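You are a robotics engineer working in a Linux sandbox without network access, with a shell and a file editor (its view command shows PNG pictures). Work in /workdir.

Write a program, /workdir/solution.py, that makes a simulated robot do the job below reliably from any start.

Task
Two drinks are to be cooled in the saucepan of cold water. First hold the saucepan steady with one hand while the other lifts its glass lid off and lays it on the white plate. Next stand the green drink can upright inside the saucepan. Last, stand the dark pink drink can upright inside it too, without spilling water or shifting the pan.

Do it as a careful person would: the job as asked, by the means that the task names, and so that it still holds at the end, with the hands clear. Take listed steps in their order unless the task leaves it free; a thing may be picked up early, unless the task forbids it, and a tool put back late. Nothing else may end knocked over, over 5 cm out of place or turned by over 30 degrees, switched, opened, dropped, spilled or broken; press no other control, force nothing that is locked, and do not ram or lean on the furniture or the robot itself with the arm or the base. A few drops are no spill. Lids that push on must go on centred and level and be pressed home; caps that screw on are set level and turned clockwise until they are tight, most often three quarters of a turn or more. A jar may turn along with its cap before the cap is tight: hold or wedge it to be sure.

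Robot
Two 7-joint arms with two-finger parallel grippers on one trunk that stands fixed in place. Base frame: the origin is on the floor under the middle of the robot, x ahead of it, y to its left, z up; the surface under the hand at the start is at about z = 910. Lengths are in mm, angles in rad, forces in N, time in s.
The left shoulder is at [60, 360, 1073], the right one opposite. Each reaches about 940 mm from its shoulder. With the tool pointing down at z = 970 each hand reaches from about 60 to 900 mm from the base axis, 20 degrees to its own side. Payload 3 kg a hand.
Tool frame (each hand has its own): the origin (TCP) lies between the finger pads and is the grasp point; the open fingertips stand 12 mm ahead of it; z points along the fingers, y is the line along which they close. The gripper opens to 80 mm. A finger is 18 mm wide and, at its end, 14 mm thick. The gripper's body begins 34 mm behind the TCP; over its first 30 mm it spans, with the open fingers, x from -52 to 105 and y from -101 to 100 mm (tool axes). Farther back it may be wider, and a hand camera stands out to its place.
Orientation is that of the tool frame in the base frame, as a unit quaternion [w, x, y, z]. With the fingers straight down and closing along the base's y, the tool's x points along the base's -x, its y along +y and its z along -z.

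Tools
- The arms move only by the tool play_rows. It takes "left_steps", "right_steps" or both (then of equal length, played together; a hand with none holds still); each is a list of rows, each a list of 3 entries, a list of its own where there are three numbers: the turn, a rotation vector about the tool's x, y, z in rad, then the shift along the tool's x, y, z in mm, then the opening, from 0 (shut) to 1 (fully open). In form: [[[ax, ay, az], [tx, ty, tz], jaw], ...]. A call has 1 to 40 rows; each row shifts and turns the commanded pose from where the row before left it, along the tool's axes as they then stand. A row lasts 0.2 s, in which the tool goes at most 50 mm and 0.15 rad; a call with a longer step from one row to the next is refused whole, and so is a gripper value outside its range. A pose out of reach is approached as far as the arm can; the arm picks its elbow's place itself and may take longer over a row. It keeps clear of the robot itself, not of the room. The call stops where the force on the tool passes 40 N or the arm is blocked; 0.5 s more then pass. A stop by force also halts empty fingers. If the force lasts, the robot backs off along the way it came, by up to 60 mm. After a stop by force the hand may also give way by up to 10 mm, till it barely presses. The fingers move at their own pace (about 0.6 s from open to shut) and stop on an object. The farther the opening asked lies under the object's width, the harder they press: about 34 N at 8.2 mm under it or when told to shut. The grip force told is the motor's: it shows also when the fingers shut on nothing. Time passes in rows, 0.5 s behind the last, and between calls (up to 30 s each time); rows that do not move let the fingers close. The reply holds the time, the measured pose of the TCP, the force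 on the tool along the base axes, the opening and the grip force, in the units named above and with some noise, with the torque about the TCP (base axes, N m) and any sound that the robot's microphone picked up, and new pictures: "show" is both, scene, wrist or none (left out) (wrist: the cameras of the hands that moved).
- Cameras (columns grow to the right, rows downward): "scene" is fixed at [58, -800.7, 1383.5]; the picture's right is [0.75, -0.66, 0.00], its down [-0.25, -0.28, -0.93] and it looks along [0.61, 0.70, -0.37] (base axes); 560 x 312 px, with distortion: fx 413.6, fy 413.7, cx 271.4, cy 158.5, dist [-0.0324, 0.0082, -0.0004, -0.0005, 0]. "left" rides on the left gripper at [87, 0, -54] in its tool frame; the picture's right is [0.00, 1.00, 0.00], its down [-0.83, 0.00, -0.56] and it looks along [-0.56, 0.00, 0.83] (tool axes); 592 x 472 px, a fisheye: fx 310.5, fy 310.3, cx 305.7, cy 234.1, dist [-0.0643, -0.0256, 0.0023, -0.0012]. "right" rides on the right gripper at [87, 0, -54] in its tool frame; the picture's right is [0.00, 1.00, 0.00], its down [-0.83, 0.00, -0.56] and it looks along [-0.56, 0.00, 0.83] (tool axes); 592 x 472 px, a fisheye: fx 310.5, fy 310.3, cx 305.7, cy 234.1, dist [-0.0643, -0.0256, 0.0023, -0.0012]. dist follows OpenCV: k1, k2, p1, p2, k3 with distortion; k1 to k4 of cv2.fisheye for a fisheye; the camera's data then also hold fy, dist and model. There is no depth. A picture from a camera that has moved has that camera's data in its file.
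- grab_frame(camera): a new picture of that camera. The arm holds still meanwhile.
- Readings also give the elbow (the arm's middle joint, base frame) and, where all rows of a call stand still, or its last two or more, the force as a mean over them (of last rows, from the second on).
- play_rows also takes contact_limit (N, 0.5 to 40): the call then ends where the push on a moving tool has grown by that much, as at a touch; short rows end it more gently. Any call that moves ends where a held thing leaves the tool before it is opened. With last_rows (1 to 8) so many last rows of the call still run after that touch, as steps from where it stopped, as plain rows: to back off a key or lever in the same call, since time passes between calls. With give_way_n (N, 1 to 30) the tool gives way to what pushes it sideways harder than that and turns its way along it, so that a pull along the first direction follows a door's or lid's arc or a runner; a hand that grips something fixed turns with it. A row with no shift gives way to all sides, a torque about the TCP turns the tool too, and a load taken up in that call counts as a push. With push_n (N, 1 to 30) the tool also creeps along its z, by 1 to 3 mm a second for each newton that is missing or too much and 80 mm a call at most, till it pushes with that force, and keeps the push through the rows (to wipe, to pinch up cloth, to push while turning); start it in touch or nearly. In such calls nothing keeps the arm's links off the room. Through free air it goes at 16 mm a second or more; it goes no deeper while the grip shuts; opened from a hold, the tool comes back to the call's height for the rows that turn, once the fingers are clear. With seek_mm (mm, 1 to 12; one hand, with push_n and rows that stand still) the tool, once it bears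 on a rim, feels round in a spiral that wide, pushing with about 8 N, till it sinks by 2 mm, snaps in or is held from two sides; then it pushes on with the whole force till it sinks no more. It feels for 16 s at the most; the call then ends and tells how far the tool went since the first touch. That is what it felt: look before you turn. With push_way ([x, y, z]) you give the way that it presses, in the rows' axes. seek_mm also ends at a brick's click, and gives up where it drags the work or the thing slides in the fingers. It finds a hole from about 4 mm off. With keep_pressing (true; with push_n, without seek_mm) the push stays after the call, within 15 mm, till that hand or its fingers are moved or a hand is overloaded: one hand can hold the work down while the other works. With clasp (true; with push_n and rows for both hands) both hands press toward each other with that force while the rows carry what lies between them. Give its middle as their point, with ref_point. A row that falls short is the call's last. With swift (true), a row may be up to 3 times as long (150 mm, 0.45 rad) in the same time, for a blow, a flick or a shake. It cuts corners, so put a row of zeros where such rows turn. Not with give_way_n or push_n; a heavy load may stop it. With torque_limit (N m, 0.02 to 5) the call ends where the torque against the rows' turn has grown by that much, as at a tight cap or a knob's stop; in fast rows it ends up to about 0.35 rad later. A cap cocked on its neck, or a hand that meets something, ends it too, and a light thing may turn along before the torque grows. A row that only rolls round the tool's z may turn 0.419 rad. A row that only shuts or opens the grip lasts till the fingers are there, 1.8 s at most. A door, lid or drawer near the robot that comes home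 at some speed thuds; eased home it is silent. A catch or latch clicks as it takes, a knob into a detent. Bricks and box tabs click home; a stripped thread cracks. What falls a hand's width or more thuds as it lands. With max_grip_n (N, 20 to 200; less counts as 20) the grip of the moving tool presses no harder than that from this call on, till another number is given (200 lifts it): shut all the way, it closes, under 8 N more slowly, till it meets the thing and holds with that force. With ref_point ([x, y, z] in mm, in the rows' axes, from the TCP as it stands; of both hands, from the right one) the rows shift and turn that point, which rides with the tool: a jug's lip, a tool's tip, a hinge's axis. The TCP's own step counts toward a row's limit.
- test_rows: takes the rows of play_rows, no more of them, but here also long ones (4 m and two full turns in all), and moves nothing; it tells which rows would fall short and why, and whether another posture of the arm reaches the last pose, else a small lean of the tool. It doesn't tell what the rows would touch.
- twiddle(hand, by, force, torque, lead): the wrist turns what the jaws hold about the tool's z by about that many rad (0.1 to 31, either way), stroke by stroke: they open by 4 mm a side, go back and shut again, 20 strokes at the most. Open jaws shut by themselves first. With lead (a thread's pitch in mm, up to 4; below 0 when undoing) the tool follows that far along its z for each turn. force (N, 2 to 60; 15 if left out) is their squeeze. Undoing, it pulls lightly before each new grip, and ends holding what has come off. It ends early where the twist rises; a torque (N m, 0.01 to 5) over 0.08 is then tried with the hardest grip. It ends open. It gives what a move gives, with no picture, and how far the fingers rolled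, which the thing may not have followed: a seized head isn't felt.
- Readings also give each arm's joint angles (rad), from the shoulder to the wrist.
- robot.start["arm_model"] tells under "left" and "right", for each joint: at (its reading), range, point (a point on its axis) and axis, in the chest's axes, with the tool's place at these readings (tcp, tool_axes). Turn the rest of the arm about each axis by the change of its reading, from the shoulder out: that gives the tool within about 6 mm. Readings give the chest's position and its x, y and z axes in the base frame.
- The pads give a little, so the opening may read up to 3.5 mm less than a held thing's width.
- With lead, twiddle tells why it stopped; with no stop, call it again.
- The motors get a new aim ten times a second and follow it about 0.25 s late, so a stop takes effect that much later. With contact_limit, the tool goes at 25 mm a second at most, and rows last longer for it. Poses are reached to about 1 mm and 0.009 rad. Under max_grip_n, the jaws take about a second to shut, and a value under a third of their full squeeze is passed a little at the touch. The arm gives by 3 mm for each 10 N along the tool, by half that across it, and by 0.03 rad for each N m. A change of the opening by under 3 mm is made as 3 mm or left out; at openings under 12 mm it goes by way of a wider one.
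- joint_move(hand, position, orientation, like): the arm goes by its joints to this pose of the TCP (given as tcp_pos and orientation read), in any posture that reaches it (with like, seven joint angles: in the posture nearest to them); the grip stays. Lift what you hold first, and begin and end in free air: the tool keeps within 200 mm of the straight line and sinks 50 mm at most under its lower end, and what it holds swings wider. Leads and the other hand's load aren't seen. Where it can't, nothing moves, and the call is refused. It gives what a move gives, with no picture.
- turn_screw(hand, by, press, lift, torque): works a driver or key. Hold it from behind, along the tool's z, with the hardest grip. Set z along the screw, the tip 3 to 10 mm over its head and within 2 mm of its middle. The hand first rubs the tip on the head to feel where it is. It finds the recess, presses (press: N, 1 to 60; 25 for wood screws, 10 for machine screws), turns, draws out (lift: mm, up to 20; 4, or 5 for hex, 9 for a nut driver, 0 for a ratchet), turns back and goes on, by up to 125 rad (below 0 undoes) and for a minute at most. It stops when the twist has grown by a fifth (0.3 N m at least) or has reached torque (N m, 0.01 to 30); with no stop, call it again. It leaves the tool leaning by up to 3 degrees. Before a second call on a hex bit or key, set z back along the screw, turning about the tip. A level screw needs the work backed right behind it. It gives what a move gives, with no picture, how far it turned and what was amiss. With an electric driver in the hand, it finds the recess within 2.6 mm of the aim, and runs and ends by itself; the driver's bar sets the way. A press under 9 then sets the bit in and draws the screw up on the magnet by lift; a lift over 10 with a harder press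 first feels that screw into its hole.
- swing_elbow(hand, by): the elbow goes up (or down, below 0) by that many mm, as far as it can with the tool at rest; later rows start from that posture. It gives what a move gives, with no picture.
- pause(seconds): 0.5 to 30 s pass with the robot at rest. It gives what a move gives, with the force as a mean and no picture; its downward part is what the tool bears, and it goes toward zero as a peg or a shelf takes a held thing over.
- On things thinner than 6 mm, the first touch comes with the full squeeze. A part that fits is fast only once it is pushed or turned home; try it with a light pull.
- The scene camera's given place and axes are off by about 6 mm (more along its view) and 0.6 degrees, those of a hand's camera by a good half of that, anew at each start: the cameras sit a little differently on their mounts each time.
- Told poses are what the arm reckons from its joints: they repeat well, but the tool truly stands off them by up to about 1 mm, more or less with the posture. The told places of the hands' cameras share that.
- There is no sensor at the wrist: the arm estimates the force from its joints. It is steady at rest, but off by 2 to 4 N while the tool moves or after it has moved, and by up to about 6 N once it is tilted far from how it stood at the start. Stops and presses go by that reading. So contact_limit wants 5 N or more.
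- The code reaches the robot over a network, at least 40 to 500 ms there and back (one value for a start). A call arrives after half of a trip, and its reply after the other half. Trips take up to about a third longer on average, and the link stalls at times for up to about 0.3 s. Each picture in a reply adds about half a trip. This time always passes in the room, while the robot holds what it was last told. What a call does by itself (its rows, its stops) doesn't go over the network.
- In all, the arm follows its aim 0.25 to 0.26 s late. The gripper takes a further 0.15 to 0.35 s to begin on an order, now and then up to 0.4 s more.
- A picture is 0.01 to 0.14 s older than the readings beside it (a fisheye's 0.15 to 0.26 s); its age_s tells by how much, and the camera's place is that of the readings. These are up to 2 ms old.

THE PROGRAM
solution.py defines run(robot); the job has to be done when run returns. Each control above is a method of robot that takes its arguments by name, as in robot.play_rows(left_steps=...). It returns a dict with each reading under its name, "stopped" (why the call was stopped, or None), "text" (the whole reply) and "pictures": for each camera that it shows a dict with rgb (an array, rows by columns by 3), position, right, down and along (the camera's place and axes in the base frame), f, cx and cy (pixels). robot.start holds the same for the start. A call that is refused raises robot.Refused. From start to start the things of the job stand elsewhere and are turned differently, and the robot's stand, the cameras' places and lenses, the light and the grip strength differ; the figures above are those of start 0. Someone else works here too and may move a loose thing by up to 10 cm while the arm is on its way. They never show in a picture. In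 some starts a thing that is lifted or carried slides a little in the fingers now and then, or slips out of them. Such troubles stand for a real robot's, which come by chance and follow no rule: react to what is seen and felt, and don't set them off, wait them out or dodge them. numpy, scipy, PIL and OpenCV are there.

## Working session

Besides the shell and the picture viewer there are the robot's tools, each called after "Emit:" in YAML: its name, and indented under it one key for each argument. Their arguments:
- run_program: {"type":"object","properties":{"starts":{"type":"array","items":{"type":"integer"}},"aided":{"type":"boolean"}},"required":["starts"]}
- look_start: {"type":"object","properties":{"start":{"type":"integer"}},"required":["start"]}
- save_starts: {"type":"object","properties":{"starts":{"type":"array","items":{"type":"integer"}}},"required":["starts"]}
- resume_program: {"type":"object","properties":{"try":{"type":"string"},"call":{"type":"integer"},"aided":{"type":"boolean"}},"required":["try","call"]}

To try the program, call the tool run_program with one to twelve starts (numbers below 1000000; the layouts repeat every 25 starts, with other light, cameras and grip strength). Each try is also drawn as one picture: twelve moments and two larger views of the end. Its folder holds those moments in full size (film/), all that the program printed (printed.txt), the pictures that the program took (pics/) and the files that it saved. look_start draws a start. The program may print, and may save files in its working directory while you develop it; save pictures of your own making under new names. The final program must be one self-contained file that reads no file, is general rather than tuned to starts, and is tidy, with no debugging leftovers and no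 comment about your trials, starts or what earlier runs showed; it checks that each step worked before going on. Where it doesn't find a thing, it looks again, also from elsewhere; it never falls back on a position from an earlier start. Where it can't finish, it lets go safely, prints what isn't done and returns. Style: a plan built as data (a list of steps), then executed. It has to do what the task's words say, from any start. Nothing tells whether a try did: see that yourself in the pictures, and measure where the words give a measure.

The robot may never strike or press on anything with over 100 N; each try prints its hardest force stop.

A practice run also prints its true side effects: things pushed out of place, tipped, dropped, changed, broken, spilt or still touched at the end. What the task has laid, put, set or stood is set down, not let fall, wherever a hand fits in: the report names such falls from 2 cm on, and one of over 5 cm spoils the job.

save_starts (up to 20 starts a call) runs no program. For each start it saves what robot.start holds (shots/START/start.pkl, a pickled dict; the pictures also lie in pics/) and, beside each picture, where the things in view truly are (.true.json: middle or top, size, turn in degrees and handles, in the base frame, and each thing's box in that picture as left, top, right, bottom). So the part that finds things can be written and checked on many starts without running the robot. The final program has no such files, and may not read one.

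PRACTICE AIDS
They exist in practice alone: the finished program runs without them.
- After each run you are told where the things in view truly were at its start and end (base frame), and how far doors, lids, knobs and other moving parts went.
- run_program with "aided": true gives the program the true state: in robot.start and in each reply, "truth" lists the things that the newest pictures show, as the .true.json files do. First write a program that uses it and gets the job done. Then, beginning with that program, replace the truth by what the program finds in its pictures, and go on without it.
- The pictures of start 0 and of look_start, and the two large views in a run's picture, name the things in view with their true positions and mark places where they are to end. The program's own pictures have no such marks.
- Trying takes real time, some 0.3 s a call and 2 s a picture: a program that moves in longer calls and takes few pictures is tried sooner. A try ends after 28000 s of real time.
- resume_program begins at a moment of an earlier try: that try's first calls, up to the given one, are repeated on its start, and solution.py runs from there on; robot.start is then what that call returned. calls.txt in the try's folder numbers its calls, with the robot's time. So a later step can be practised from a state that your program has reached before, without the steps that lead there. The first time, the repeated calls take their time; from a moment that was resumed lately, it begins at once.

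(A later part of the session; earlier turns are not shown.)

View /workdir/pics/m.png

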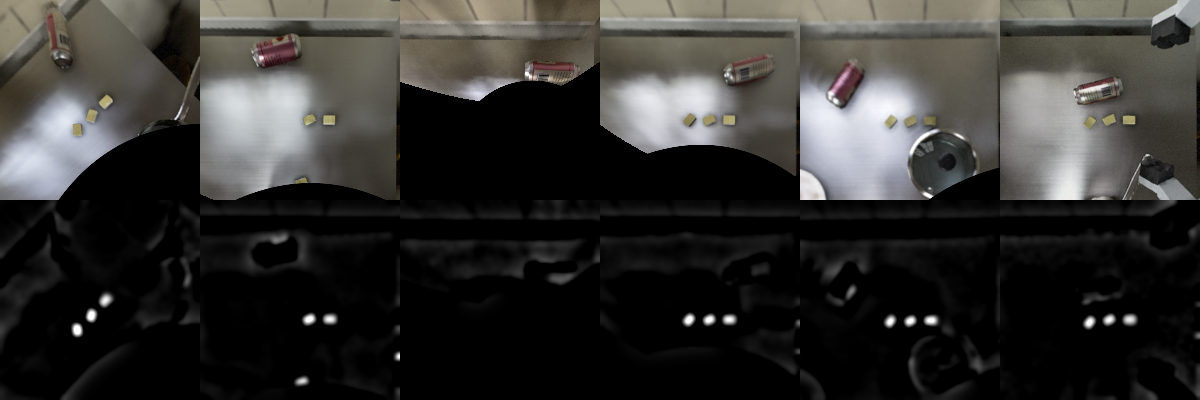

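```bash
cd /workdir && wc -l src/*.py && cat src/a_head.py src/f_hands.py src/g_job.py
```

```text
  114 src/a_head.py
  121 src/b_arm.py
  131 src/c_world.py
  305 src/d_plan.py
  404 src/e_vision.py
   99 src/f_hands.py
  340 src/g_job.py
 1514 total
"""Cool two drink cans in a saucepan of water.

One hand holds the pan by its handle while the other lays the lid on the plate;
then the green and the pink can are stood in the pan. Things are found by
fitting their outlines to the camera pictures, and moves are chosen among
sampled grasps with a model of both arms. Units: mm, rad, N, s; base frame.
"""
from contextlib import suppress
from dataclasses import dataclass, replace
from types import SimpleNamespace
from typing import Callable, NamedTuple

import cv2
import numpy as np
from scipy.spatial.transform import Rotation

SIDES = ("left", "right")
OTHER = {"left": "right", "right": "left"}
CANS = ("green can", "pink can")
MATE = dict(zip(CANS, CANS[::-1]))
UP = np.array([0.0, 0.0, 1.0])

# The counter; depths count from its front edge.
COUNTER_Z = 910.0
WALL_DEPTH = 622.0
SILL_DEPTH, SILL_Z = 555.0, 1142.0
FREE_Z = 1065.0  # nothing that stands on the counter reaches this high

# The things; heights count from a thing's foot.
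PAN_RADIUS, PAN_INSIDE, PAN_HEIGHT, PAN_FLOOR = 89.0, 83.0, 91.0, 5.0
HANDLE_END, HANDLE_HEIGHT = 255.0, 83.0
LID_RADIUS, LID_SEAT, LID_ON_PLATE = 90.0, 86.0, 12.0
KNOB_RADIUS, KNOB_TOP = 20.0, 58.0
PLATE_RADIUS, PLATE_HEIGHT = 99.0, 20.0
CAN_RADIUS, CAN_HEIGHT = 29.0, 134.0
SLOT_OFFSET = 37.0  # from the pan's axis to the axis of a can in it

JAW_SPAN = 80.0


class Trouble(Exception):
    """A step did not go as planned."""


# ---------------------------------------------------------------- geometry

def heading(angle):
    """Level unit vectors at the given angles from the base's x."""
    angle = np.asarray(angle, float)
    return np.stack([np.cos(angle), np.sin(angle), np.zeros_like(angle)], -1)


def bearing(vector):
    return np.arctan2(vector[..., 1], vector[..., 0])


def level_distance(a, b):
    return np.hypot(a[..., 0] - b[..., 0], a[..., 1] - b[..., 1])


def at_height(point, z):
    return point + (np.asarray(z) - point[..., 2])[..., None] * UP


def unit(vectors):
    return vectors / (np.linalg.norm(vectors, axis=-1, keepdims=True) + 1e-9)


def lattice(*spans):
    """All combinations of the given coordinates, as rows."""
    return np.stack(np.meshgrid(*spans, indexing="ij"), -1).reshape(-1, len(spans)).astype(float)


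def handle_height(reach):
    """The height of the handle's middle at a distance from the pan's axis."""
    return HANDLE_HEIGHT + 0.16 * np.maximum(0, reach - 190)


def turned(axis, angle):
    """Rotation matrices about an axis."""
    return Rotation.from_rotvec(np.asarray(angle, float)[..., None] * axis).as_matrix()


def turn_between(start, end):
    """Rotation vectors, in base axes, that take one set of axes to another."""
    m = end @ np.swapaxes(start, -1, -2)
    skew = np.stack([m[..., 2, 1] - m[..., 1, 2], m[..., 0, 2] - m[..., 2, 0],
                     m[..., 1, 0] - m[..., 0, 1]], -1) / 2
    sine = np.linalg.norm(skew, axis=-1) + 1e-12
    angle = np.arctan2(sine, (np.trace(m, axis1=-2, axis2=-1) - 1) / 2)
    return skew * (angle / sine)[..., None]


def tool_axes(azimuth, lean=0.0, roll=0.0):
    """Axes of a tool that points down, leant toward an azimuth and rolled about its z."""
    down = np.diag([-1.0, 1.0, -1.0])
    return turned(UP, azimuth) @ turned([0, -1, 0], lean) @ down @ turned(UP, roll)


def can_axes(yaw, rise=0.0):
    """Axes of a can that lies with its top toward a yaw, or is tipped up from there."""
    return turned(UP, yaw) @ turned([0, 1, 0], np.pi / 2 - rise)


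def lifted(pose, height):
    return pose[0] + height * UP, pose[1]


def between(start, end, share):
    """The pose (position, axes) at a share of the straight way from one pose to another."""
    turn = Rotation.from_rotvec(share * turn_between(start[1], end[1])).as_matrix()
    return start[0] + share * (end[0] - start[0]), turn @ start[1]


# ---------------------------------------------------------------- moving the hands

class Hands:
    """Turns poses into the robot's calls and keeps its newest readings."""

    ROW_TIME = 0.2

    def __init__(self, robot):
        self.robot = robot
        self.readings = robot.start
        self.opening = {side: JAW_SPAN for side in SIDES}

    def pose(self, side):
        w, x, y, z = self.readings[f"{side}_orientation"]
        return np.array(self.readings[f"{side}_tcp_pos"], float), Rotation.from_quat([x, y, z, w]).as_matrix()

    def posture(self, side):
        return np.array(self.readings[f"{side}_joint angles"], float)

    def width(self, side):
        return self.readings[f"{side}_width"]

    def loaded(self, side):
        """Whether the fingers press on something between them."""
        return self.width(side) > 10 and self.readings[f"{side}_grasp_force"] > 15

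    def row(self, side, turn=(0, 0, 0), shift=(0, 0, 0)):
        return [list(map(float, turn)), list(map(float, shift)), self.opening[side] / JAW_SPAN]

    def pictures(self):
        """Pictures from both hands, taken at rest since they last moved."""
        if not self.readings.get("pictures"):
            self.readings = self.robot.play_rows(left_steps=[self.row("left")], right_steps=[self.row("right")],
                                                 show="wrist")
        return {side: self.readings["pictures"][side] for side in SIDES}

    def play(self, side, rows, **options):
        """Play rows, 40 to a call; returns why the robot stopped, or None."""
        for first in range(0, len(rows), 40):
            self.readings = self.robot.play_rows(**{f"{side}_steps": rows[first:first + 40]}, **options)
            if self.readings["stopped"]:
                return self.readings["stopped"].split(";")[0]
        return None

    def move(self, side, poses, speed, **options):
        """Go in straight, eased legs through poses; returns why the robot stopped, or None."""
        rows, start = [], self.pose(side)
        for end in poses:
            turn = np.linalg.norm(turn_between(start[1], end[1]))
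            count = 1 + int(max(np.linalg.norm(end[0] - start[0]) / (speed * self.ROW_TIME), turn / 0.09))
            shares = np.arange(1, count + 1) / count
            last = start
            for share in shares - 0.08 * np.sin(2 * np.pi * shares):
                now = between(start, end, share)
                rows.append(self.row(side, turn_between(last[1], now[1]) @ last[1], (now[0] - last[0]) @ last[1]))
                last = now
            start = end
        return self.play(side, rows, **options)

    def go(self, side, poses, speed=140.0, **options):
        """Move through poses and make sure that the last one was reached, with a light touch at most."""
        stopped = self.move(side, poses, speed, **options)
        if (stopped and "contact_limit" not in options) or np.linalg.norm(self.pose(side)[0] - poses[-1][0]) > 6:
            raise Trouble(f"the {side} hand was held up: {stopped or 'it fell short'}")

    def grip(self, side, opening, **options):
        """Open or shut the fingers and return how far apart they end."""
        self.opening[side] = float(min(opening, JAW_SPAN))
        self.play(side, [self.row(side)] * 3, **options)
        return self.width(side)

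    def swing(self, side, pose, posture):
        """Go to a pose by the joints; returns False if the robot refuses that."""
        x, y, z, w = Rotation.from_matrix(pose[1]).as_quat().tolist()
        try:
            self.readings = self.robot.joint_move(hand=side, position=pose[0].tolist(),
                                                  orientation=[w, x, y, z], like=posture.tolist())
        except self.robot.Refused:
            return False
        if self.readings["stopped"]:
            raise Trouble(f"the {side} arm was stopped: {self.readings['stopped']}")
        return True

    def lower(self, side, pose):
        """Lower a load by feel till it stands, as it should at about the given pose."""
        def height():
            return self.pose(side)[0][2] - pose[0][2]

        if height() > 14:
            self.move(side, [lifted(pose, 14)], 25, contact_limit=7)
        for _ in range(4):
            before = height()
            stopped = self.move(side, [lifted(pose, -20)], 7, contact_limit=6)
            if height() < 5 or before - height() < 4:
                break
        if not stopped or height() > 35:
            raise Trouble("the load did not come to stand where it should")


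# ---------------------------------------------------------------- the job

# The openings between which the fingers have a good grip on a thing.
GRIP_WIDTHS = {"pan": (14, 29), "lid": (36, 43), **dict.fromkeys(CANS, (55, 61))}


class Job:
    """What the robot can do and check, and what it knows."""

    def __init__(self, robot):
        self.hands = Hands(robot)
        self.arms = {side: Arm(side, robot.start) for side in SIDES}
        self.world = World()
        self.rng = np.random.default_rng(0)
        self.held = {}  # side: name of the thing in that hand
        self.offsets = {side: camera_offset(View(picture, self.hands.pose(side)))
                        for side, picture in self.hands.pictures().items()}

    # Looking

    def view(self, side):
        view = View(self.hands.pictures()[side], self.hands.pose(side))
        view.eye += view.tool[1] @ self.offsets[side]
        view.hide_gripper(self.hands.width(side))
        view.hide_balls(self.balls(OTHER[side]), Arm.RADII)
        return view

    def views(self):
        return [self.view(side) for side in SIDES]

    def look(self, load_balls=((), ())):
        """Update the places of all things that no hand holds; returns the names of those in sight."""
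        world, views = self.world, self.views()
        for view in views:
            view.hide_balls(*load_balls)
        loose = world.others(*self.held.values())
        sighted = {name for name in loose if not (name == "pan" and world.covered()) and track(world, views, name)}
        if "pan" in loose:
            pan, stayed = world.things["pan"], "lid" in sighted and world.apart("pan", "lid") < 6
            if world.covered():
                pan.foot = at_height(world.things["lid"].foot, COUNTER_Z)
            if (track_handle(pan, views) or stayed) and world.covered():
                sighted.add("pan")
        return sighted

    def find(self, *names):
        """Make sure where some things are, if need be by looking from other places."""
        sighted = self.look()
        for name in names:
            last = self.world.things[name].foot
            sides = sorted(SIDES, key=lambda side: level_distance(self.arms[side].shoulder, last))
            for side, spread in zip(sides * 2, (0, 0, 150, 150)):
                if name not in sighted:
                    self.watch(side, last + spread * heading(self.rng.uniform(-np.pi, np.pi)))
                    sighted |= self.look()
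                if name not in sighted and seek(self.world, self.views(), name):
                    sighted |= self.look()
            if name not in sighted:
                raise Trouble(f"the {name} is not to be found")

    def load_foot(self, motion):
        """Where the foot of a carried thing is, if it has not slid in the fingers."""
        (position, axes), (grasp, grasp_axes) = self.hands.pose(motion.side), motion.poses["grasp"]
        return position + axes @ grasp_axes.T @ (motion.origin.foot - grasp)

    def load_picture(self, motion):
        return unrolled(self.view(motion.side), motion.name, self.load_foot(motion))

    # Moving

    def balls(self, side):
        return self.arms[side].balls(self.hands.posture(side))

    def foresee(self, side, poses, name=None):
        """Make sure that an arm can pass through poses, touching nothing but the named thing."""
        arm = self.arms[side]
        legs = [(position[None], axes[None]) for position, axes in [self.hands.pose(side), *poses]]
        postures, reached = arm.follow(self.hands.posture(side)[None], legs, 6)
        balls = arm.balls(postures[0])
        gaps = np.minimum(self.world.arm_gap(balls, but=name),
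                          ball_gap(balls, Arm.RADII, self.balls(OTHER[side]), Arm.RADII) - MIN_ARM_GAP / 2)
        if not (reached[0] and passable(gaps, 0)):
            raise Trouble(f"the way planned for the {side} arm is not free")

    def travel(self, side, goal):
        """Bring an arm through free air to a posture, in pieces that leave no doubt of the way."""
        arm, hands = self.arms[side], self.hands
        route = plan_route(self.world, arm, hands.posture(side), goal, self.balls(OTHER[side]), self.rng)
        for start, end in zip(route, route[1:]):
            for posture in np.linspace(start, end, 2 + int(np.abs(end - start)[:6].max() / 0.9))[1:]:
                if not hands.swing(side, arm.pose(posture), posture):
                    poses = [arm.pose(step) for step in np.linspace(hands.posture(side), posture, 5)[1:]]
                    self.foresee(side, poses)
                    hands.go(side, poses)

    def watch(self, side, point, other_track=()):
        """Put a hand where its camera sees a point, clear of the other arm and its coming track."""
        other = np.vstack([self.arms[OTHER[side]].balls(posture)
                           for posture in [self.hands.posture(OTHER[side]), *other_track]])
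        self.travel(side, plan_lookout(self.world, self.arms[side], self.hands.posture(side), point, other, self.rng))

    def draw_in(self, side):
        """Take a hand up and toward its shoulder, where there is room whatever stands ahead."""
        (position, axes), shoulder = self.hands.pose(side), self.arms[side].shoulder
        reach = max(350, level_distance(position, shoulder) - 110)
        spot = at_height(shoulder + reach * heading(bearing(position - shoulder)), COUNTER_Z + 400)
        self.hands.go(side, [(spot, turned(UP, self.rng.uniform(-0.3, 0.3)) @ axes)])

    def stand_back(self):
        """Bring each arm to its own side, where it can; one may first have to make way for the other."""
        for side in SIDES + SIDES[:1]:
            with suppress(Trouble):
                self.watch(side, self.arms[side].shoulder + 430 * heading(0))

    # Handling

    def aim(self, motion, leeway):
        """Look again and shift a motion's grasp onto its thing, by no more than a leeway."""
        thing, origin, grasp = self.world.things[motion.name], motion.origin, motion.poses["grasp"][0]
        if motion.name not in self.look():
            thing.lost = motion.name in LOADS
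            raise Trouble(f"the {motion.name} is not where it was")
        shift = thing.foot + turned(UP, thing.yaw - origin.yaw) @ (grasp - origin.foot) - grasp
        if np.linalg.norm(shift) > leeway:
            raise Trouble(f"the {motion.name} has moved")
        motion.shift(TAKE + (CARRY + LEAVE if thing.fallen else CARRY[:2]), shift)
        motion.origin = replace(thing)

    def aim_at_place(self, motion):
        """Shift a transfer's end to where its thing now belongs; returns by how much."""
        places = self.world.places_for(motion.name)
        shift = places[motion.choice % len(places)] - motion.place
        motion.shift(("above",) + LEAVE, shift)
        motion.place = motion.place + shift
        return np.linalg.norm(shift)

    def close_in(self, motion, waypoint, leeway, **options):
        self.aim(motion, leeway)
        self.foresee(motion.side, motion.through(waypoint, "grasp", *CARRY, *LEAVE), motion.name)
        self.hands.go(motion.side, motion.through(waypoint), **options)

    def take(self, motion):
        """Go to a thing, looking at it again at each stage, and grip it."""
        hands, side, name = self.hands, motion.side, motion.name
        self.travel(side, motion.entry)
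        self.close_in(motion, "near", leeway=25, speed=140)
        self.close_in(motion, "grasp", leeway=15, speed=25, contact_limit=9)
        if name in CANS and not motion.origin.fallen:
            self.close_in(motion, "grasp", leeway=7, speed=25)
        hands.grip(side, 0, max_grip_n=20 if name == "pan" else 45)
        self.held[side] = name
        self.world.things[name].lost = name in LOADS
        self.check_grip(motion)

    def check_grip(self, motion):
        least, most = GRIP_WIDTHS[motion.name]
        if not least < self.hands.width(motion.side) < most:
            raise Trouble(f"the grip on the {motion.name} is not sound")

    def carry(self, motion):
        """Carry a gripped thing to its place and let go; on trouble, set it back where it stood."""
        hands, side, name = self.hands, motion.side, motion.name
        gripped, passed, slide = self.load_picture(motion), [], 0
        try:
            self.aim_at_place(motion)
            feet = carried_path(motion.poses) + motion.origin.foot - motion.poses["grasp"][0]
            if not passable(self.world.load_gap(name, feet), 0):
                raise Trouble(f"something stands in the way of the {name}")
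            hands.go(side, motion.through("raised"), 25)
            slide = slide_between(gripped, self.load_picture(motion))
            self.check_grip(motion)
            if slide > 8:
                raise Trouble(f"the {name} has slid in the fingers")
            passed += motion.through("raised")
            hands.go(side, motion.through("aloft"), 90)
            self.check_grip(motion)
            passed += motion.through("aloft", "via")
            hands.go(side, motion.through("via", "above"), 130)
            passed += motion.through("above")
            slide = max(slide, slide_between(gripped, self.load_picture(motion)))
            self.line_up(motion, slide)
            passed += motion.through("above")
            hands.lower(side, lifted(motion.poses["down"], slide))
        except Trouble:
            if hands.loaded(side):
                hands.move(side, passed[::-1], 90)
                hands.lower(side, lifted(motion.poses["grasp"], slide))
            raise
        self.world.things[name] = Thing(motion.place)
        self.release(side, motion.through("off", "away"))

    def set_right(self, motion):
        """Tip a gripped can up from its side, or draw it nearer, and let go."""
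        self.hands.go(motion.side, motion.through(*CARRY), 40)
        self.hands.lower(motion.side, motion.poses["down"])
        self.world.things[motion.name].foot = motion.place
        self.release(motion.side, motion.through("off", "away"))

    def line_up(self, motion, slide):
        """Look at a carried thing's place once more, and bring the thing right over it."""
        side, name = motion.side, motion.name
        sighted = self.look(balls_of(name, self.load_foot(motion) - slide * UP))
        target = "pan" if name in CANS else "plate"
        if target not in sighted:
            raise Trouble(f"the {target} is not where it was")
        hop = 35 * (self.aim_at_place(motion) > 10 and name in CANS)
        way = [lifted(self.hands.pose(side), hop), lifted(motion.poses["above"], hop), motion.poses["above"]]
        self.foresee(side, way + motion.through(*LEAVE), name)
        self.hands.go(side, way, 90)

    def release(self, side, way):
        self.hands.grip(side, JAW_SPAN)
        self.held.pop(side, None)
        self.hands.move(side, way, 70)

    def let_go(self):
        """Open both hands and bring them up into free air."""
        for side in sorted(SIDES, key=lambda side: -self.hands.pose(side)[0][2]):
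            way = ()
            if not in_free_air(self.world, self.balls(side)):
                way = plan_retreat(self.world, self.arms[side], self.hands.posture(side),
                                   self.balls(OTHER[side]), self.rng)
            self.release(side, way)

    # The steps and their checks

    def survey(self):
        """Look for what is still unknown, from where the hands are and from new places."""
        world, views = self.world, self.views()
        for side in SIDES:
            if world.edge is None:
                self.draw_in(side)
            else:
                abreast = self.arms[side].shoulder + self.rng.uniform(-350, 350) * np.cross(UP, world.inward)
                self.watch(side, abreast + (300 - world.depth(abreast)) * world.inward)
        views += self.views()
        for name in ("lid", "plate", *CANS):
            if name not in world.things:
                seek(world, views, name)
        if "lid" in world.things:
            pan = Thing(at_height(world.things["lid"].foot, COUNTER_Z))
            if track_handle(pan, views):
                world.things["pan"] = pan
        if len(world.things) > 2:
            find_counter(world, views)

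    def knows_all(self):
        return len(self.world.things) == len(SHAPES) and self.world.edge is not None

    def uncover(self):
        """Lay the lid on the plate, with the other hand on the pan's handle if the lid is still on."""
        things = self.world.things
        if not self.world.covered():
            self.move("lid")
            return
        self.find("pan", "plate")
        hold, transfer = plan_uncovering(self.world, self.arms, self.rng)
        self.watch(transfer.side, things["pan"].foot, hold.track)
        self.take(hold)
        self.take(transfer)
        self.check_grip(hold)
        self.carry(transfer)
        self.watch(transfer.side, things["plate"].foot, hold.track)
        self.release(hold.side, hold.through("near", "hover"))

    def lid_on_plate(self):
        self.find("lid")
        return self.world.lid_on_plate()

    def move(self, name):
        """Take a thing to where it belongs, or first right it if it has fallen; the other hand looks on."""
        motion = plan_move(self.world, self.arms, name, self.rng)
        if motion is None:
            self.world.things[name].lost = True
            raise Trouble(f"neither hand has a way to move the {name}")
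        self.watch(OTHER[motion.side], motion.place, motion.track)
        self.take(motion)
        if motion.origin.fallen:
            self.set_right(motion)
        else:
            self.carry(motion)

    def stands_in_pan(self, name):
        """Whether a can stands upright in the pan and leaves room for the other one."""
        self.find(name, "pan")
        return self.world.in_pan(name) and (self.world.in_pan(MATE[name]) or self.world.apart(name, "pan") > 20)

    def clear_hands(self):
        for side, name in zip(SIDES, sorted(("plate", "pan"), key=lambda name: -self.world.things[name].foot[1])):
            self.watch(side, self.world.things[name].foot)

    def hands_clear(self):
        return all(headroom(self.world, self.balls(side)) > 0 and self.hands.pose(side)[0][2] > FREE_Z + 150
                   for side in SIDES)


@dataclass
class Step:
    words: str
    act: Callable
    check: Callable
    things: tuple = ()


PLAN = [
    Step("find the pan, the plate and the cans", Job.survey, Job.knows_all),
    Step("hold the pan and lay its lid on the plate", Job.uncover, Job.lid_on_plate),
    Step("stand the green can in the pan", Job.move, Job.stands_in_pan, ("green can",)),
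    Step("stand the pink can in the pan", Job.move, Job.stands_in_pan, ("pink can",)),
    Step("take the hands clear", Job.clear_hands, Job.hands_clear),
]
ATTEMPTS = 12


def perform(job, step):
    """Work at a step until its check holds; returns whether it does."""
    for attempt in range(ATTEMPTS + 1):
        try:
            if step.check(job, *step.things):
                return True
            if attempt < ATTEMPTS:
                step.act(job, *step.things)
        except Trouble as trouble:
            print(f"Trying to {step.words}: {trouble}.")
            if job.knows_all():
                job.let_go()
                if attempt:
                    job.stand_back()
    return False


def run(robot):
    """Execute the plan, then go through it once more to see that all of it still holds."""
    job = Job(robot)
    for _ in range(2):
        for index, step in enumerate(PLAN):
            if not perform(job, step):
                print("Not done: " + "; ".join(rest.words for rest in PLAN[index:]) + ".")
                return
    print("Done: the lid lies on the plate and both cans stand in the pan.")
```

```bash
cd /workdir && cat src/c_world.py src/d_plan.py
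```

```text
# ---------------------------------------------------------------- what is known of the room

# The bulk of a carried thing: radius, height, and how far it may slide down in the fingers.
LOADS = {"lid": (LID_RADIUS, 30, 12), **dict.fromkeys(CANS, (CAN_RADIUS, CAN_HEIGHT, 24))}


@dataclass
class Thing:
    foot: np.ndarray  # the middle of its underside
    yaw: float = 0.0  # where the pan's handle or a fallen can's top points
    fallen: bool = False  # a can that lies on its side
    lost: bool = False  # it may have come to lie anyhow since it was last seen
    blur: float = np.inf  # of the best look at it in this place


def drums_of(name, thing):
    """Upright cylinders (x, y, radius, bottom, top, radius of the hollow) that enclose a thing."""
    if name == "pan":
        parts = [(0, PAN_RADIUS, 0, PAN_HEIGHT)]
        parts += [(reach, 13, HANDLE_HEIGHT - 7, handle_height(reach) + 7) for reach in np.arange(105, HANDLE_END, 20)]
    elif name == "lid":
        parts = [(0, LID_RADIUS, 0, 15), (0, 62, 0, 30), (0, KNOB_RADIUS, 0, KNOB_TOP)]
    elif name == "plate":
        parts = [(0, PLATE_RADIUS, 0, PLATE_HEIGHT)]
    elif thing.fallen:
        parts = [(reach, CAN_RADIUS, 0, 2 * CAN_RADIUS - 4 * (abs(reach) > 30)) for reach in (-38, -28, 0, 28, 38)]
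    else:
        parts = [(0, CAN_RADIUS, 0, CAN_HEIGHT - 10), (0, CAN_RADIUS - 4, 0, CAN_HEIGHT)]
    z = thing.foot[2]
    return [(*(thing.foot + reach * heading(thing.yaw))[:2], radius, z + bottom, z + top,
             PAN_INSIDE if (name, reach) == ("pan", 0) else -np.inf) for reach, radius, bottom, top in parts]


def balls_of(name, feet):
    """Centres and radii of balls that cover a can, or the lid's rim, at each of some places."""
    if name == "lid":
        offsets, radius = 86 * heading(np.arange(40) * np.pi / 20) + 9 * UP, 11.0
    else:
        offsets, radius = np.linspace(15 * UP, (CAN_HEIGHT - 18) * UP, 7), CAN_RADIUS + 4
    centres = np.float32(np.reshape(feet, (-1, 1, 3)) + offsets).reshape(-1, 3)
    return centres, np.full(len(centres), radius)


def box_gap(across, above):
    """Signed distance to a solid, from the signed distances to two faces at right angles."""
    return np.hypot(np.maximum(across, 0), np.maximum(above, 0)) + np.minimum(np.maximum(across, above), 0)


class World:
    """The counter's front edge and the things on the counter, as last seen."""

    def __init__(self):
        self.things = {}
        self.inward = None  # level unit vector from the front edge toward the wall
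        self.edge = None  # the front edge's distance from the base's origin

    def depth(self, points):
        return points @ self.inward - self.edge

    def inland(self, points):
        """How far points lie from the front edge or the wall, whichever is nearer."""
        return np.minimum(self.depth(points), WALL_DEPTH - self.depth(points))

    def sideways(self, points):
        """How far points lie along the counter beyond the outermost of the things."""
        along = np.cross(UP, self.inward)
        spread = [thing.foot @ along for thing in self.things.values()]
        return np.maximum(points @ along - max(spread), min(spread) - points @ along)

    def room_gap(self, centres, radii):
        """Gap from balls to the counter, the wall, the sill and the counter's unsurveyed ends."""
        depth, z = self.depth(centres), centres[..., 2]
        gaps = [z - COUNTER_Z, WALL_DEPTH - depth, box_gap(SILL_DEPTH - depth, SILL_Z - z),
                box_gap(300 - depth, 270 - self.sideways(centres))]
        return np.minimum.reduce(gaps) - radii

    def thing_gap(self, names, centres, radius=0.0, half_height=0.0):
        """Gap from points, or from upright cylinders round them, to the named things."""
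        gap = np.full(centres.shape[:-1], 1e3, np.float32)
        for name in names:
            for x, y, size, bottom, top, hollow in np.float32(drums_of(name, self.things[name])):
                distance = np.hypot(centres[..., 0] - x, centres[..., 1] - y)
                across = np.maximum(distance - size, hollow - distance) - radius
                above = np.maximum(centres[..., 2] - top, bottom - centres[..., 2]) - half_height
                gap = np.minimum(gap, box_gap(across, above))
        return gap

    def others(self, *names):
        return [name for name in self.things if name not in names]

    def arm_gap(self, balls, but=None):
        """The least gap from an arm to the room and to all things but one, for each posture."""
        gaps = np.minimum(self.room_gap(balls, Arm.RADII) - 10 * Arm.BODY,
                          self.thing_gap(self.others(but), balls) - Arm.RADII)
        return gaps.min(-1)

    def load_gap(self, name, feet, berth=0.0):
        """Gap from a carried thing, widened by a berth, to the wall and the other things."""
        radius, height, sag = LOADS[name]
        gap = self.thing_gap(self.others(name), feet + (height - sag) / 2 * UP, radius + berth, (height + sag) / 2)
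        return np.minimum(gap, WALL_DEPTH - radius - self.depth(feet))

    def supposing(self, name, thing):
        """A copy of this world in which one thing is elsewhere."""
        world = World()
        world.inward, world.edge, world.things = self.inward, self.edge, {**self.things, name: thing}
        return world

    def apart(self, name, other):
        return level_distance(self.things[name].foot, self.things[other].foot)

    def covered(self):
        return self.things["lid"].foot[2] > COUNTER_Z + LID_SEAT / 2

    def lid_on_plate(self):
        return self.apart("lid", "plate") < 25

    def in_pan(self, name):
        return self.apart(name, "pan") < PAN_INSIDE - 15

    def places_for(self, name):
        """Where a thing may go: the lid on the plate, a can in the pan across from the other one."""
        if name == "lid":
            return np.array([self.things["plate"].foot + LID_ON_PLATE * UP])
        floor, mate = self.things["pan"].foot + PAN_FLOOR * UP, MATE[name]
        if not self.in_pan(mate):
            return floor + SLOT_OFFSET * heading(np.arange(12) * np.pi / 6)
        offset = (PAN_INSIDE + CAN_RADIUS - self.apart(mate, "pan")) / 2
        return floor + offset * heading([bearing(floor - self.things[mate].foot)])


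# ---------------------------------------------------------------- planning

TAKE = ("hover", "near", "grasp")
CARRY = ("raised", "aloft", "via", "above")
LEAVE = ("down", "off", "away")
MIN_GAP, MIN_ARM_GAP = 5.0, 16.0
LID_GRIP = 46.0  # the TCP's height over the foot of the held lid


@dataclass
class Motion:
    """One way for a hand to take a thing and, for a transfer, to put it elsewhere."""
    side: str
    name: str
    cost: float
    poses: dict  # name of a waypoint: (position, axes)
    entry: np.ndarray  # the posture at the "hover" waypoint
    track: np.ndarray  # postures along the whole motion, the one at the grasp first
    origin: Thing  # where it expects the thing
    choice: int = 0  # which of the thing's places it goes to
    place: np.ndarray = None  # where the thing's foot ends

    def through(self, *keys):
        return [self.poses[key] for key in keys if key in self.poses]

    def shift(self, keys, by):
        for key in set(keys) & set(self.poses):
            self.poses[key] = (self.poses[key][0] + by, self.poses[key][1])


def shortfall(gap, wanted):
    return np.maximum(0, 1 - gap / wanted)


def passable(gaps, wanted):
    """Whether ways keep a wanted gap, or at least grow no tighter than they are at their start."""
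    return gaps.min(-1) > np.minimum(wanted, gaps[..., 0] - 1)


def headroom(world, balls):
    """How far an arm keeps over anything that may stand on the counter."""
    return (box_gap(-60 - world.depth(balls), balls[..., 2] - FREE_Z) - Arm.RADII)[..., Arm.LINK > 1].min(-1)


def in_free_air(world, balls):
    return (headroom(world, balls) > 0) & (world.arm_gap(balls) > 12)


def approach(arm, postures, grasp):
    """The waypoints close before a grasp pose and, in free air, above it."""
    position, axes = grasp
    near, far = position - 70 * axes[..., 2], position - 110 * axes[..., 2]
    hang = position[:, 2] - (arm.balls(postures)[..., 2] - Arm.RADII)[:, Arm.LINK >= 5].min(1)
    return (near, axes), (at_height(far, np.maximum(FREE_Z + 25 + hang, FREE_Z + 100)), axes)


def select(poses, keep):
    return {name: (position[keep], axes[keep]) for name, (position, axes) in poses.items()}


def reachable(arm, poses, limit, rng):
    """Indices of samples that the arm can grasp and that lie within its length, and its postures there."""
    keep = np.flatnonzero(np.all([arm.may_reach(pose) for pose in poses.values()], 0))[:limit]
    postures, reached = arm.postures_at(select(poses, keep)["grasp"], rng)
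    return keep[reached], postures[reached]


def rate_motions(world, arm, name, poses, postures, costs, ends):
    """Add the ways in and out to sampled waypoints, follow them, and return the sound motions, best first."""
    if not len(postures):
        return []
    poses["near"], poses["hover"] = approach(arm, postures, poses["grasp"])
    if "down" in poses:
        end, axes = poses["down"]
        poses["off"] = (end - 25 * axes[..., 2] + 30 * UP, axes)
        poses["away"] = (at_height(end - 80 * axes[..., 2], poses["hover"][0][:, 2]), axes)
    inward, fine = arm.follow(postures, [poses[key] for key in TAKE[::-1]], 3)
    outward, reached = arm.follow(postures, [poses[key] for key in ("grasp",) + CARRY + LEAVE if key in poses])
    keep = np.flatnonzero(fine & reached)
    track = np.concatenate([inward, outward], 1)[keep]
    balls = arm.balls(track)
    gap = world.arm_gap(balls, but=name).min(1)
    coming = balls[:, :inward.shape[1]]
    palm_gap = (world.thing_gap([name], coming) - Arm.RADII)[..., Arm.BODY].min((1, 2))
    sound = (gap > MIN_GAP) & (palm_gap > (0 if name in CANS else MIN_GAP)) & in_free_air(world, coming[:, -1])
    costs = costs[keep] + arm.strain(track) + 3 * shortfall(np.minimum(gap, palm_gap) if name == "pan" else gap, 25)
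    motions = [Motion(arm.side, name, costs[i], select(poses, keep[i]), inward[keep[i], -1], track[i],
                      replace(world.things[name]), *ends[keep[i]]) for i in np.flatnonzero(sound)]
    return sorted(motions, key=lambda motion: motion.cost)


def carried_path(poses):
    """Closely spaced TCP positions (..., m, 3) along the carrying legs of a transfer."""
    corners = [poses[key][0] for key in CARRY]
    return np.concatenate([np.linspace(a, b, 12, axis=-2) for a, b in zip(corners, corners[1:])], -2)


def grip_offsets(name, lean, azimuth):
    """From a thing's foot to the TCP. A can is held as deep as keeps the palm off its rim."""
    if name == "lid":
        return np.tile(LID_GRIP * UP, (len(lean), 1))
    short = 4 * np.sin(lean)
    depth = np.minimum(28, (30 - (CAN_RADIUS - 4.5 - short) * np.sin(lean)) / np.cos(lean))
    return (CAN_HEIGHT - depth)[:, None] * UP - short[:, None] * heading(azimuth)


def plan_transfers(world, arm, name, rng, count=40000):
    """Ways for one hand to carry the lid or a can, upright, to where it belongs."""
    choices = rng.integers(len(world.places_for(name)), size=count)
    foot, places = world.things[name].foot, world.places_for(name)[choices]
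    lean = np.maximum(0, rng.uniform(-0.15, 1.15, count))
    flipped = rng.random(count) < 0.25
    azimuths = [bearing(point - arm.shoulder) + rng.normal(0, 1, count) * rng.choice([0.15, 0.8], count)
                for point in (foot, places)]
    first, last = (tool_axes(azimuth, lean, np.pi * flipped) for azimuth in azimuths)
    start, end = foot + grip_offsets(name, lean, azimuths[0]), places + grip_offsets(name, lean, azimuths[1])
    grip = (start - foot)[:, 2]

    clear = COUNTER_Z + PAN_HEIGHT + 15 + LOADS[name][2] + grip
    extra = rng.choice([0, 0, 45, 90, 150], count)
    detour = rng.choice([0, 0, 1], count) * rng.uniform(-220, 220, count)
    inboard = rng.choice([0, 110], count) * np.sin(lean)
    aloft = at_height(start - inboard[:, None] * heading(azimuths[0]), clear + extra)
    above = at_height(end, clear + extra * rng.integers(2, size=count))
    via = at_height((aloft + above) / 2, clear + extra) + detour[:, None] * heading(bearing(end - start) + np.pi / 2)
    poses = {"grasp": (start, first), "raised": (start + 28 * UP, first), "aloft": (aloft, first),
             "via": (via, between((aloft, first), (above, last), 0.5)[1]), "above": (above, last), "down": (end, last)}
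    costs = 1.2 * lean ** 2 + 0.5 * flipped + extra / 200 + np.abs(detour) / 400

    keep, postures = reachable(arm, poses, 1500, rng)
    feet = carried_path(select(poses, keep)) - grip[keep, None, None] * UP
    strides = np.linalg.norm(np.diff(feet, axis=1), axis=-1)
    costs[keep] += (strides * shortfall(world.load_gap(name, feet[:, 1:], berth=15), 14)).sum(1) / 50
    passes = passable(world.load_gap(name, feet), MIN_GAP)
    keep, postures = keep[passes], postures[passes]
    ends = list(zip(choices[keep], places[keep]))
    return rate_motions(world, arm, name, select(poses, keep), postures, costs[keep], ends)


def plan_holds(world, arm, rng, count=20000):
    """Ways for one hand to grip the pan's handle, from above or slanted round it."""
    pan = world.things["pan"]
    reach = rng.uniform(135, 225, count)
    lean = rng.uniform(-1.0, 1.0, count)
    slant = rng.choice([0, 1, 1], count) * rng.uniform(-1.1, 1.1, count)
    flipped = rng.random(count) < 0.5
    position = pan.foot + reach[:, None] * heading(pan.yaw) + handle_height(reach)[:, None] * UP
    axes = turned(heading(pan.yaw), slant) @ tool_axes(np.full(count, pan.yaw + np.pi), lean, np.pi * flipped)
    costs = 0.5 * lean ** 2 + 2.0 * np.abs(slant) + np.abs(reach - 190) / 100
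    poses = {"grasp": (position, axes)}
    keep, postures = reachable(arm, poses, 3000, rng)
    return rate_motions(world, arm, "pan", select(poses, keep), postures, costs[keep], [()] * len(keep))


def plan_rightings(world, arm, name, rng, count=40000):
    """Ways for one hand to tip a fallen can upright where it lies or, at a cost, to draw it nearer."""
    can = world.things[name]
    tips = rng.random(count) < 0.7
    lean = rng.uniform(0.5, 1.5, count)
    slant, skew, spin = rng.uniform(-1, 1, (3, count)) * rng.choice([0.2, 1], (3, count)) * [[0.25], [0.3], [1.8]]
    yaw = can.yaw + np.pi * rng.integers(2, size=count) * ~tips
    grip = (grip_offsets(name, lean, slant) - CAN_HEIGHT / 2 * UP)[..., None]
    middle = can.foot + ((can_axes(yaw) - can_axes(yaw + skew)) @ grip)[..., 0]  # once the fingers have squared it
    homeward = heading(bearing(arm.shoulder - can.foot) + rng.uniform(-1.2, 1.2, count))
    shift = np.where(tips[:, None], rng.uniform(-38, 38, (count, 1)) * heading(yaw),
                     rng.uniform(20, 150, (count, 1)) * homeward)

    def stage(share, lift):
        rise = tips * share * np.pi / 2
        axes = can_axes(yaw + skew + spin * share ** 2, rise)
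        height = COUNTER_Z + lift + CAN_RADIUS * np.cos(rise) + CAN_HEIGHT / 2 * np.sin(rise)
        centre = at_height(middle + share * shift, height)
        spine = centre + np.array([-40, 0, 40])[:, None, None] * axes[..., 2]
        return (centre + (axes @ grip)[..., 0], axes @ tool_axes(slant, lean)), spine

    stages, spines = zip(*map(stage, (0, 0.2, 0.45, 0.75, 1, 1), (0, 3, 3, 3, 5, 0)))
    poses, spines = dict(zip(("grasp", *CARRY, "down"), stages)), np.array(spines)
    room = np.minimum(world.thing_gap(world.others(name), spines), world.inland(spines)).min(1).T - CAN_RADIUS
    reach = level_distance(middle + shift, arm.shoulder)
    outward = np.cos(can.yaw + skew + spin - bearing(can.foot - arm.shoulder))  # crosswise, it is easiest to tip
    costs = 3 * np.abs(slant) + 4 * np.abs(skew) + 5 * shortfall(room[:, -1], 40)
    costs += np.where(tips, 0.5 * np.abs(spin), 10 + np.abs(reach - 550) / 40 + 3 * np.abs(outward + 0.3))
    usable = np.flatnonzero(passable(room, MIN_GAP) & (world.sideways(middle + shift) < 15))
    keep, postures = reachable(arm, select(poses, usable), 4000, rng)
    keep = usable[keep]
    places = at_height(middle + shift, COUNTER_Z)[keep]
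    return rate_motions(world, arm, name, select(poses, keep), postures, costs[keep], [(0, place) for place in places])


def best_pair(arm, transfers, held, hold_costs, bound=np.inf):
    """The cheapest (cost, index of a hold, transfer of the lid) that keep apart, if under a bound."""
    best = None
    for transfer in transfers:
        alive = np.flatnonzero(hold_costs + transfer.cost < bound)
        gap = np.full(len(alive), np.inf)
        path = np.vstack([carried_path(transfer.poses)[::2],
                          np.linspace(transfer.poses["above"][0], transfer.poses["down"][0], 6)])
        obstacles = [(balls, Arm.RADII) for balls in arm.balls(transfer.track)]
        for balls, radii in obstacles + [balls_of("lid", foot) for foot in path - LID_GRIP * UP]:
            gap = np.minimum(gap, ball_gap(held[alive], Arm.RADII, balls, radii))
            costs = hold_costs[alive] + transfer.cost + 10 * shortfall(gap, 55) ** 2
            keep = (gap > MIN_ARM_GAP) & (costs < bound)
            alive, gap, costs = alive[keep], gap[keep], costs[keep]
            if not len(alive):
                break
        else:
            bound = costs.min()
            best = (bound, alive[costs.argmin()], transfer)
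    return best


def plan_uncovering(world, arms, rng):
    """The best hold on the handle and transfer of the lid; more are drawn where room is tight."""
    best, bound = None, np.inf
    for draw, side in enumerate(SIDES * 4):
        if draw >= len(SIDES) and bound < 3.5:
            break
        holder = arms[OTHER[side]]
        transfers = plan_transfers(world, arms[side], "lid", rng)
        holds = plan_holds(world, holder, rng) if transfers else []
        if holds:
            held = holder.balls(np.array([hold.track[0] for hold in holds]))
            pair = best_pair(arms[side], transfers, held, np.array([hold.cost for hold in holds]), bound)
            if pair:
                bound, best = pair[0], (holds[pair[1]], pair[2])
    if best is None:
        raise Trouble("the hands cannot reach the handle, the lid and the plate together")
    return best


def plan_move(world, arms, name, rng):
    """The best motion of either hand with a thing, or None; a can leaves a good place for the other can."""
    def by_either_hand(scene, thing):
        planner = plan_rightings if scene.things[thing].fallen else plan_transfers
        return sorted((motion for arm in arms.values() for motion in planner(scene, arm, thing, rng)),
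                      key=lambda motion: motion.cost)

    def cost_of_both(motion):
        sequels = by_either_hand(world.supposing(name, Thing(motion.place)), MATE[name])
        return motion.cost + (sequels[0].cost if sequels else 20)

    by_place = {}
    for motion in by_either_hand(world, name):
        by_place.setdefault(motion.choice, motion)
    choices = list(by_place.values())[:5]
    return min(choices, key=cost_of_both) if len(choices) > 1 else next(iter(choices), None)


def plan_route(world, arm, start, goal, other_balls, rng):
    """Postures that lead an arm through free air to a goal."""
    def gaps(postures):
        balls = arm.balls(postures)
        return np.minimum.reduce([headroom(world, balls) + 15, world.arm_gap(balls),
                                  ball_gap(balls, Arm.RADII, other_balls, Arm.RADII) - 10])

    wanted = min(25, gaps(np.array([start, goal])).min() - 3)

    def clear(route):
        return all(gaps(np.linspace(a, b, 3 + int(np.abs(b - a).max() / 0.05))).min() > wanted
                   for a, b in zip(route, route[1:]))

    if clear([start, goal]):
        return [start, goal]
    for spread in np.linspace(0.1, 0.9, 1500):
        shares = np.sort(rng.random(rng.integers(1, 3)))[:, None]
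        stops = start + shares * (goal - start) + rng.normal(0, spread, (len(shares), 7))
        stops = np.clip(stops, arm.low + 0.15, arm.high - 0.15)
        if gaps(stops).min() > wanted and clear([start, *stops, goal]):
            return [start, *stops, goal]
    raise Trouble(f"the {arm.side} arm has no free way")


def plan_retreat(world, arm, posture, other_balls, rng, count=300):
    """Two poses that take an empty hand back and up into free air with the most room round it."""
    position, axes = arm.pose(posture)
    back = rng.uniform(0, 100, (count, 1)) * axes[:, 2]
    first = position - back + rng.uniform(0, 60, (count, 1)) * UP
    second = at_height(first - back / 2 + rng.normal(0, 25, (count, 3)), FREE_Z + rng.uniform(90, 200, count))
    poses = [(np.broadcast_to(point, (count, 3)), np.tile(axes, (count, 1, 1))) for point in (position, first, second)]
    track, reached = arm.follow(np.tile(posture, (count, 1)), poses, 6)
    balls = arm.balls(track)
    gaps = np.minimum(world.arm_gap(balls), ball_gap(balls, Arm.RADII, other_balls, Arm.RADII) - MIN_GAP)
    pinch = np.maximum(0, np.minimum(gaps[:, 0], 20) - gaps.min(1))
    best = (pinch + shortfall(gaps, 25).mean(1) + 8 * ~reached + 3 * ~in_free_air(world, balls[:, -1])).argmin()
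    return (first[best], axes), (second[best], axes)


def plan_lookout(world, arm, posture, point, other_balls, rng, count=1000):
    """A posture in free air, well clear of some balls, from which the camera sees a point."""
    spot = point + rng.uniform(0, 600, count)[:, None] * heading(rng.uniform(-np.pi, np.pi, count))
    spot = at_height(spot, COUNTER_Z + rng.uniform(340, 470, count))
    away = level_distance(spot, point)
    azimuth = bearing(point - spot + 120 * heading(bearing(spot - arm.shoulder)))
    lean = np.clip(np.arctan2(away, 400) - 0.4 + rng.normal(0, 0.1, count), 0, 0.7)
    postures, keep = arm.postures_at((spot, tool_axes(azimuth, lean)), rng)
    balls = arm.balls(postures)
    keep &= in_free_air(world, balls) & (world.arm_gap(balls) > 60) & (spot[:, 0] > arm.shoulder[0] + 200)
    costs = np.abs(away - 90) / 150 + 0.3 * np.abs(postures - posture).max(1) + np.abs(postures[:, 2])
    costs += arm.strain(postures[:, None])
    for index in np.flatnonzero(keep)[np.argsort(costs[keep])]:
        if ball_gap(balls[index], Arm.RADII, other_balls, np.resize(Arm.RADII, len(other_balls))) > 90:
            return postures[index]
    raise Trouble(f"the {arm.side} arm has nowhere to look from")
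```

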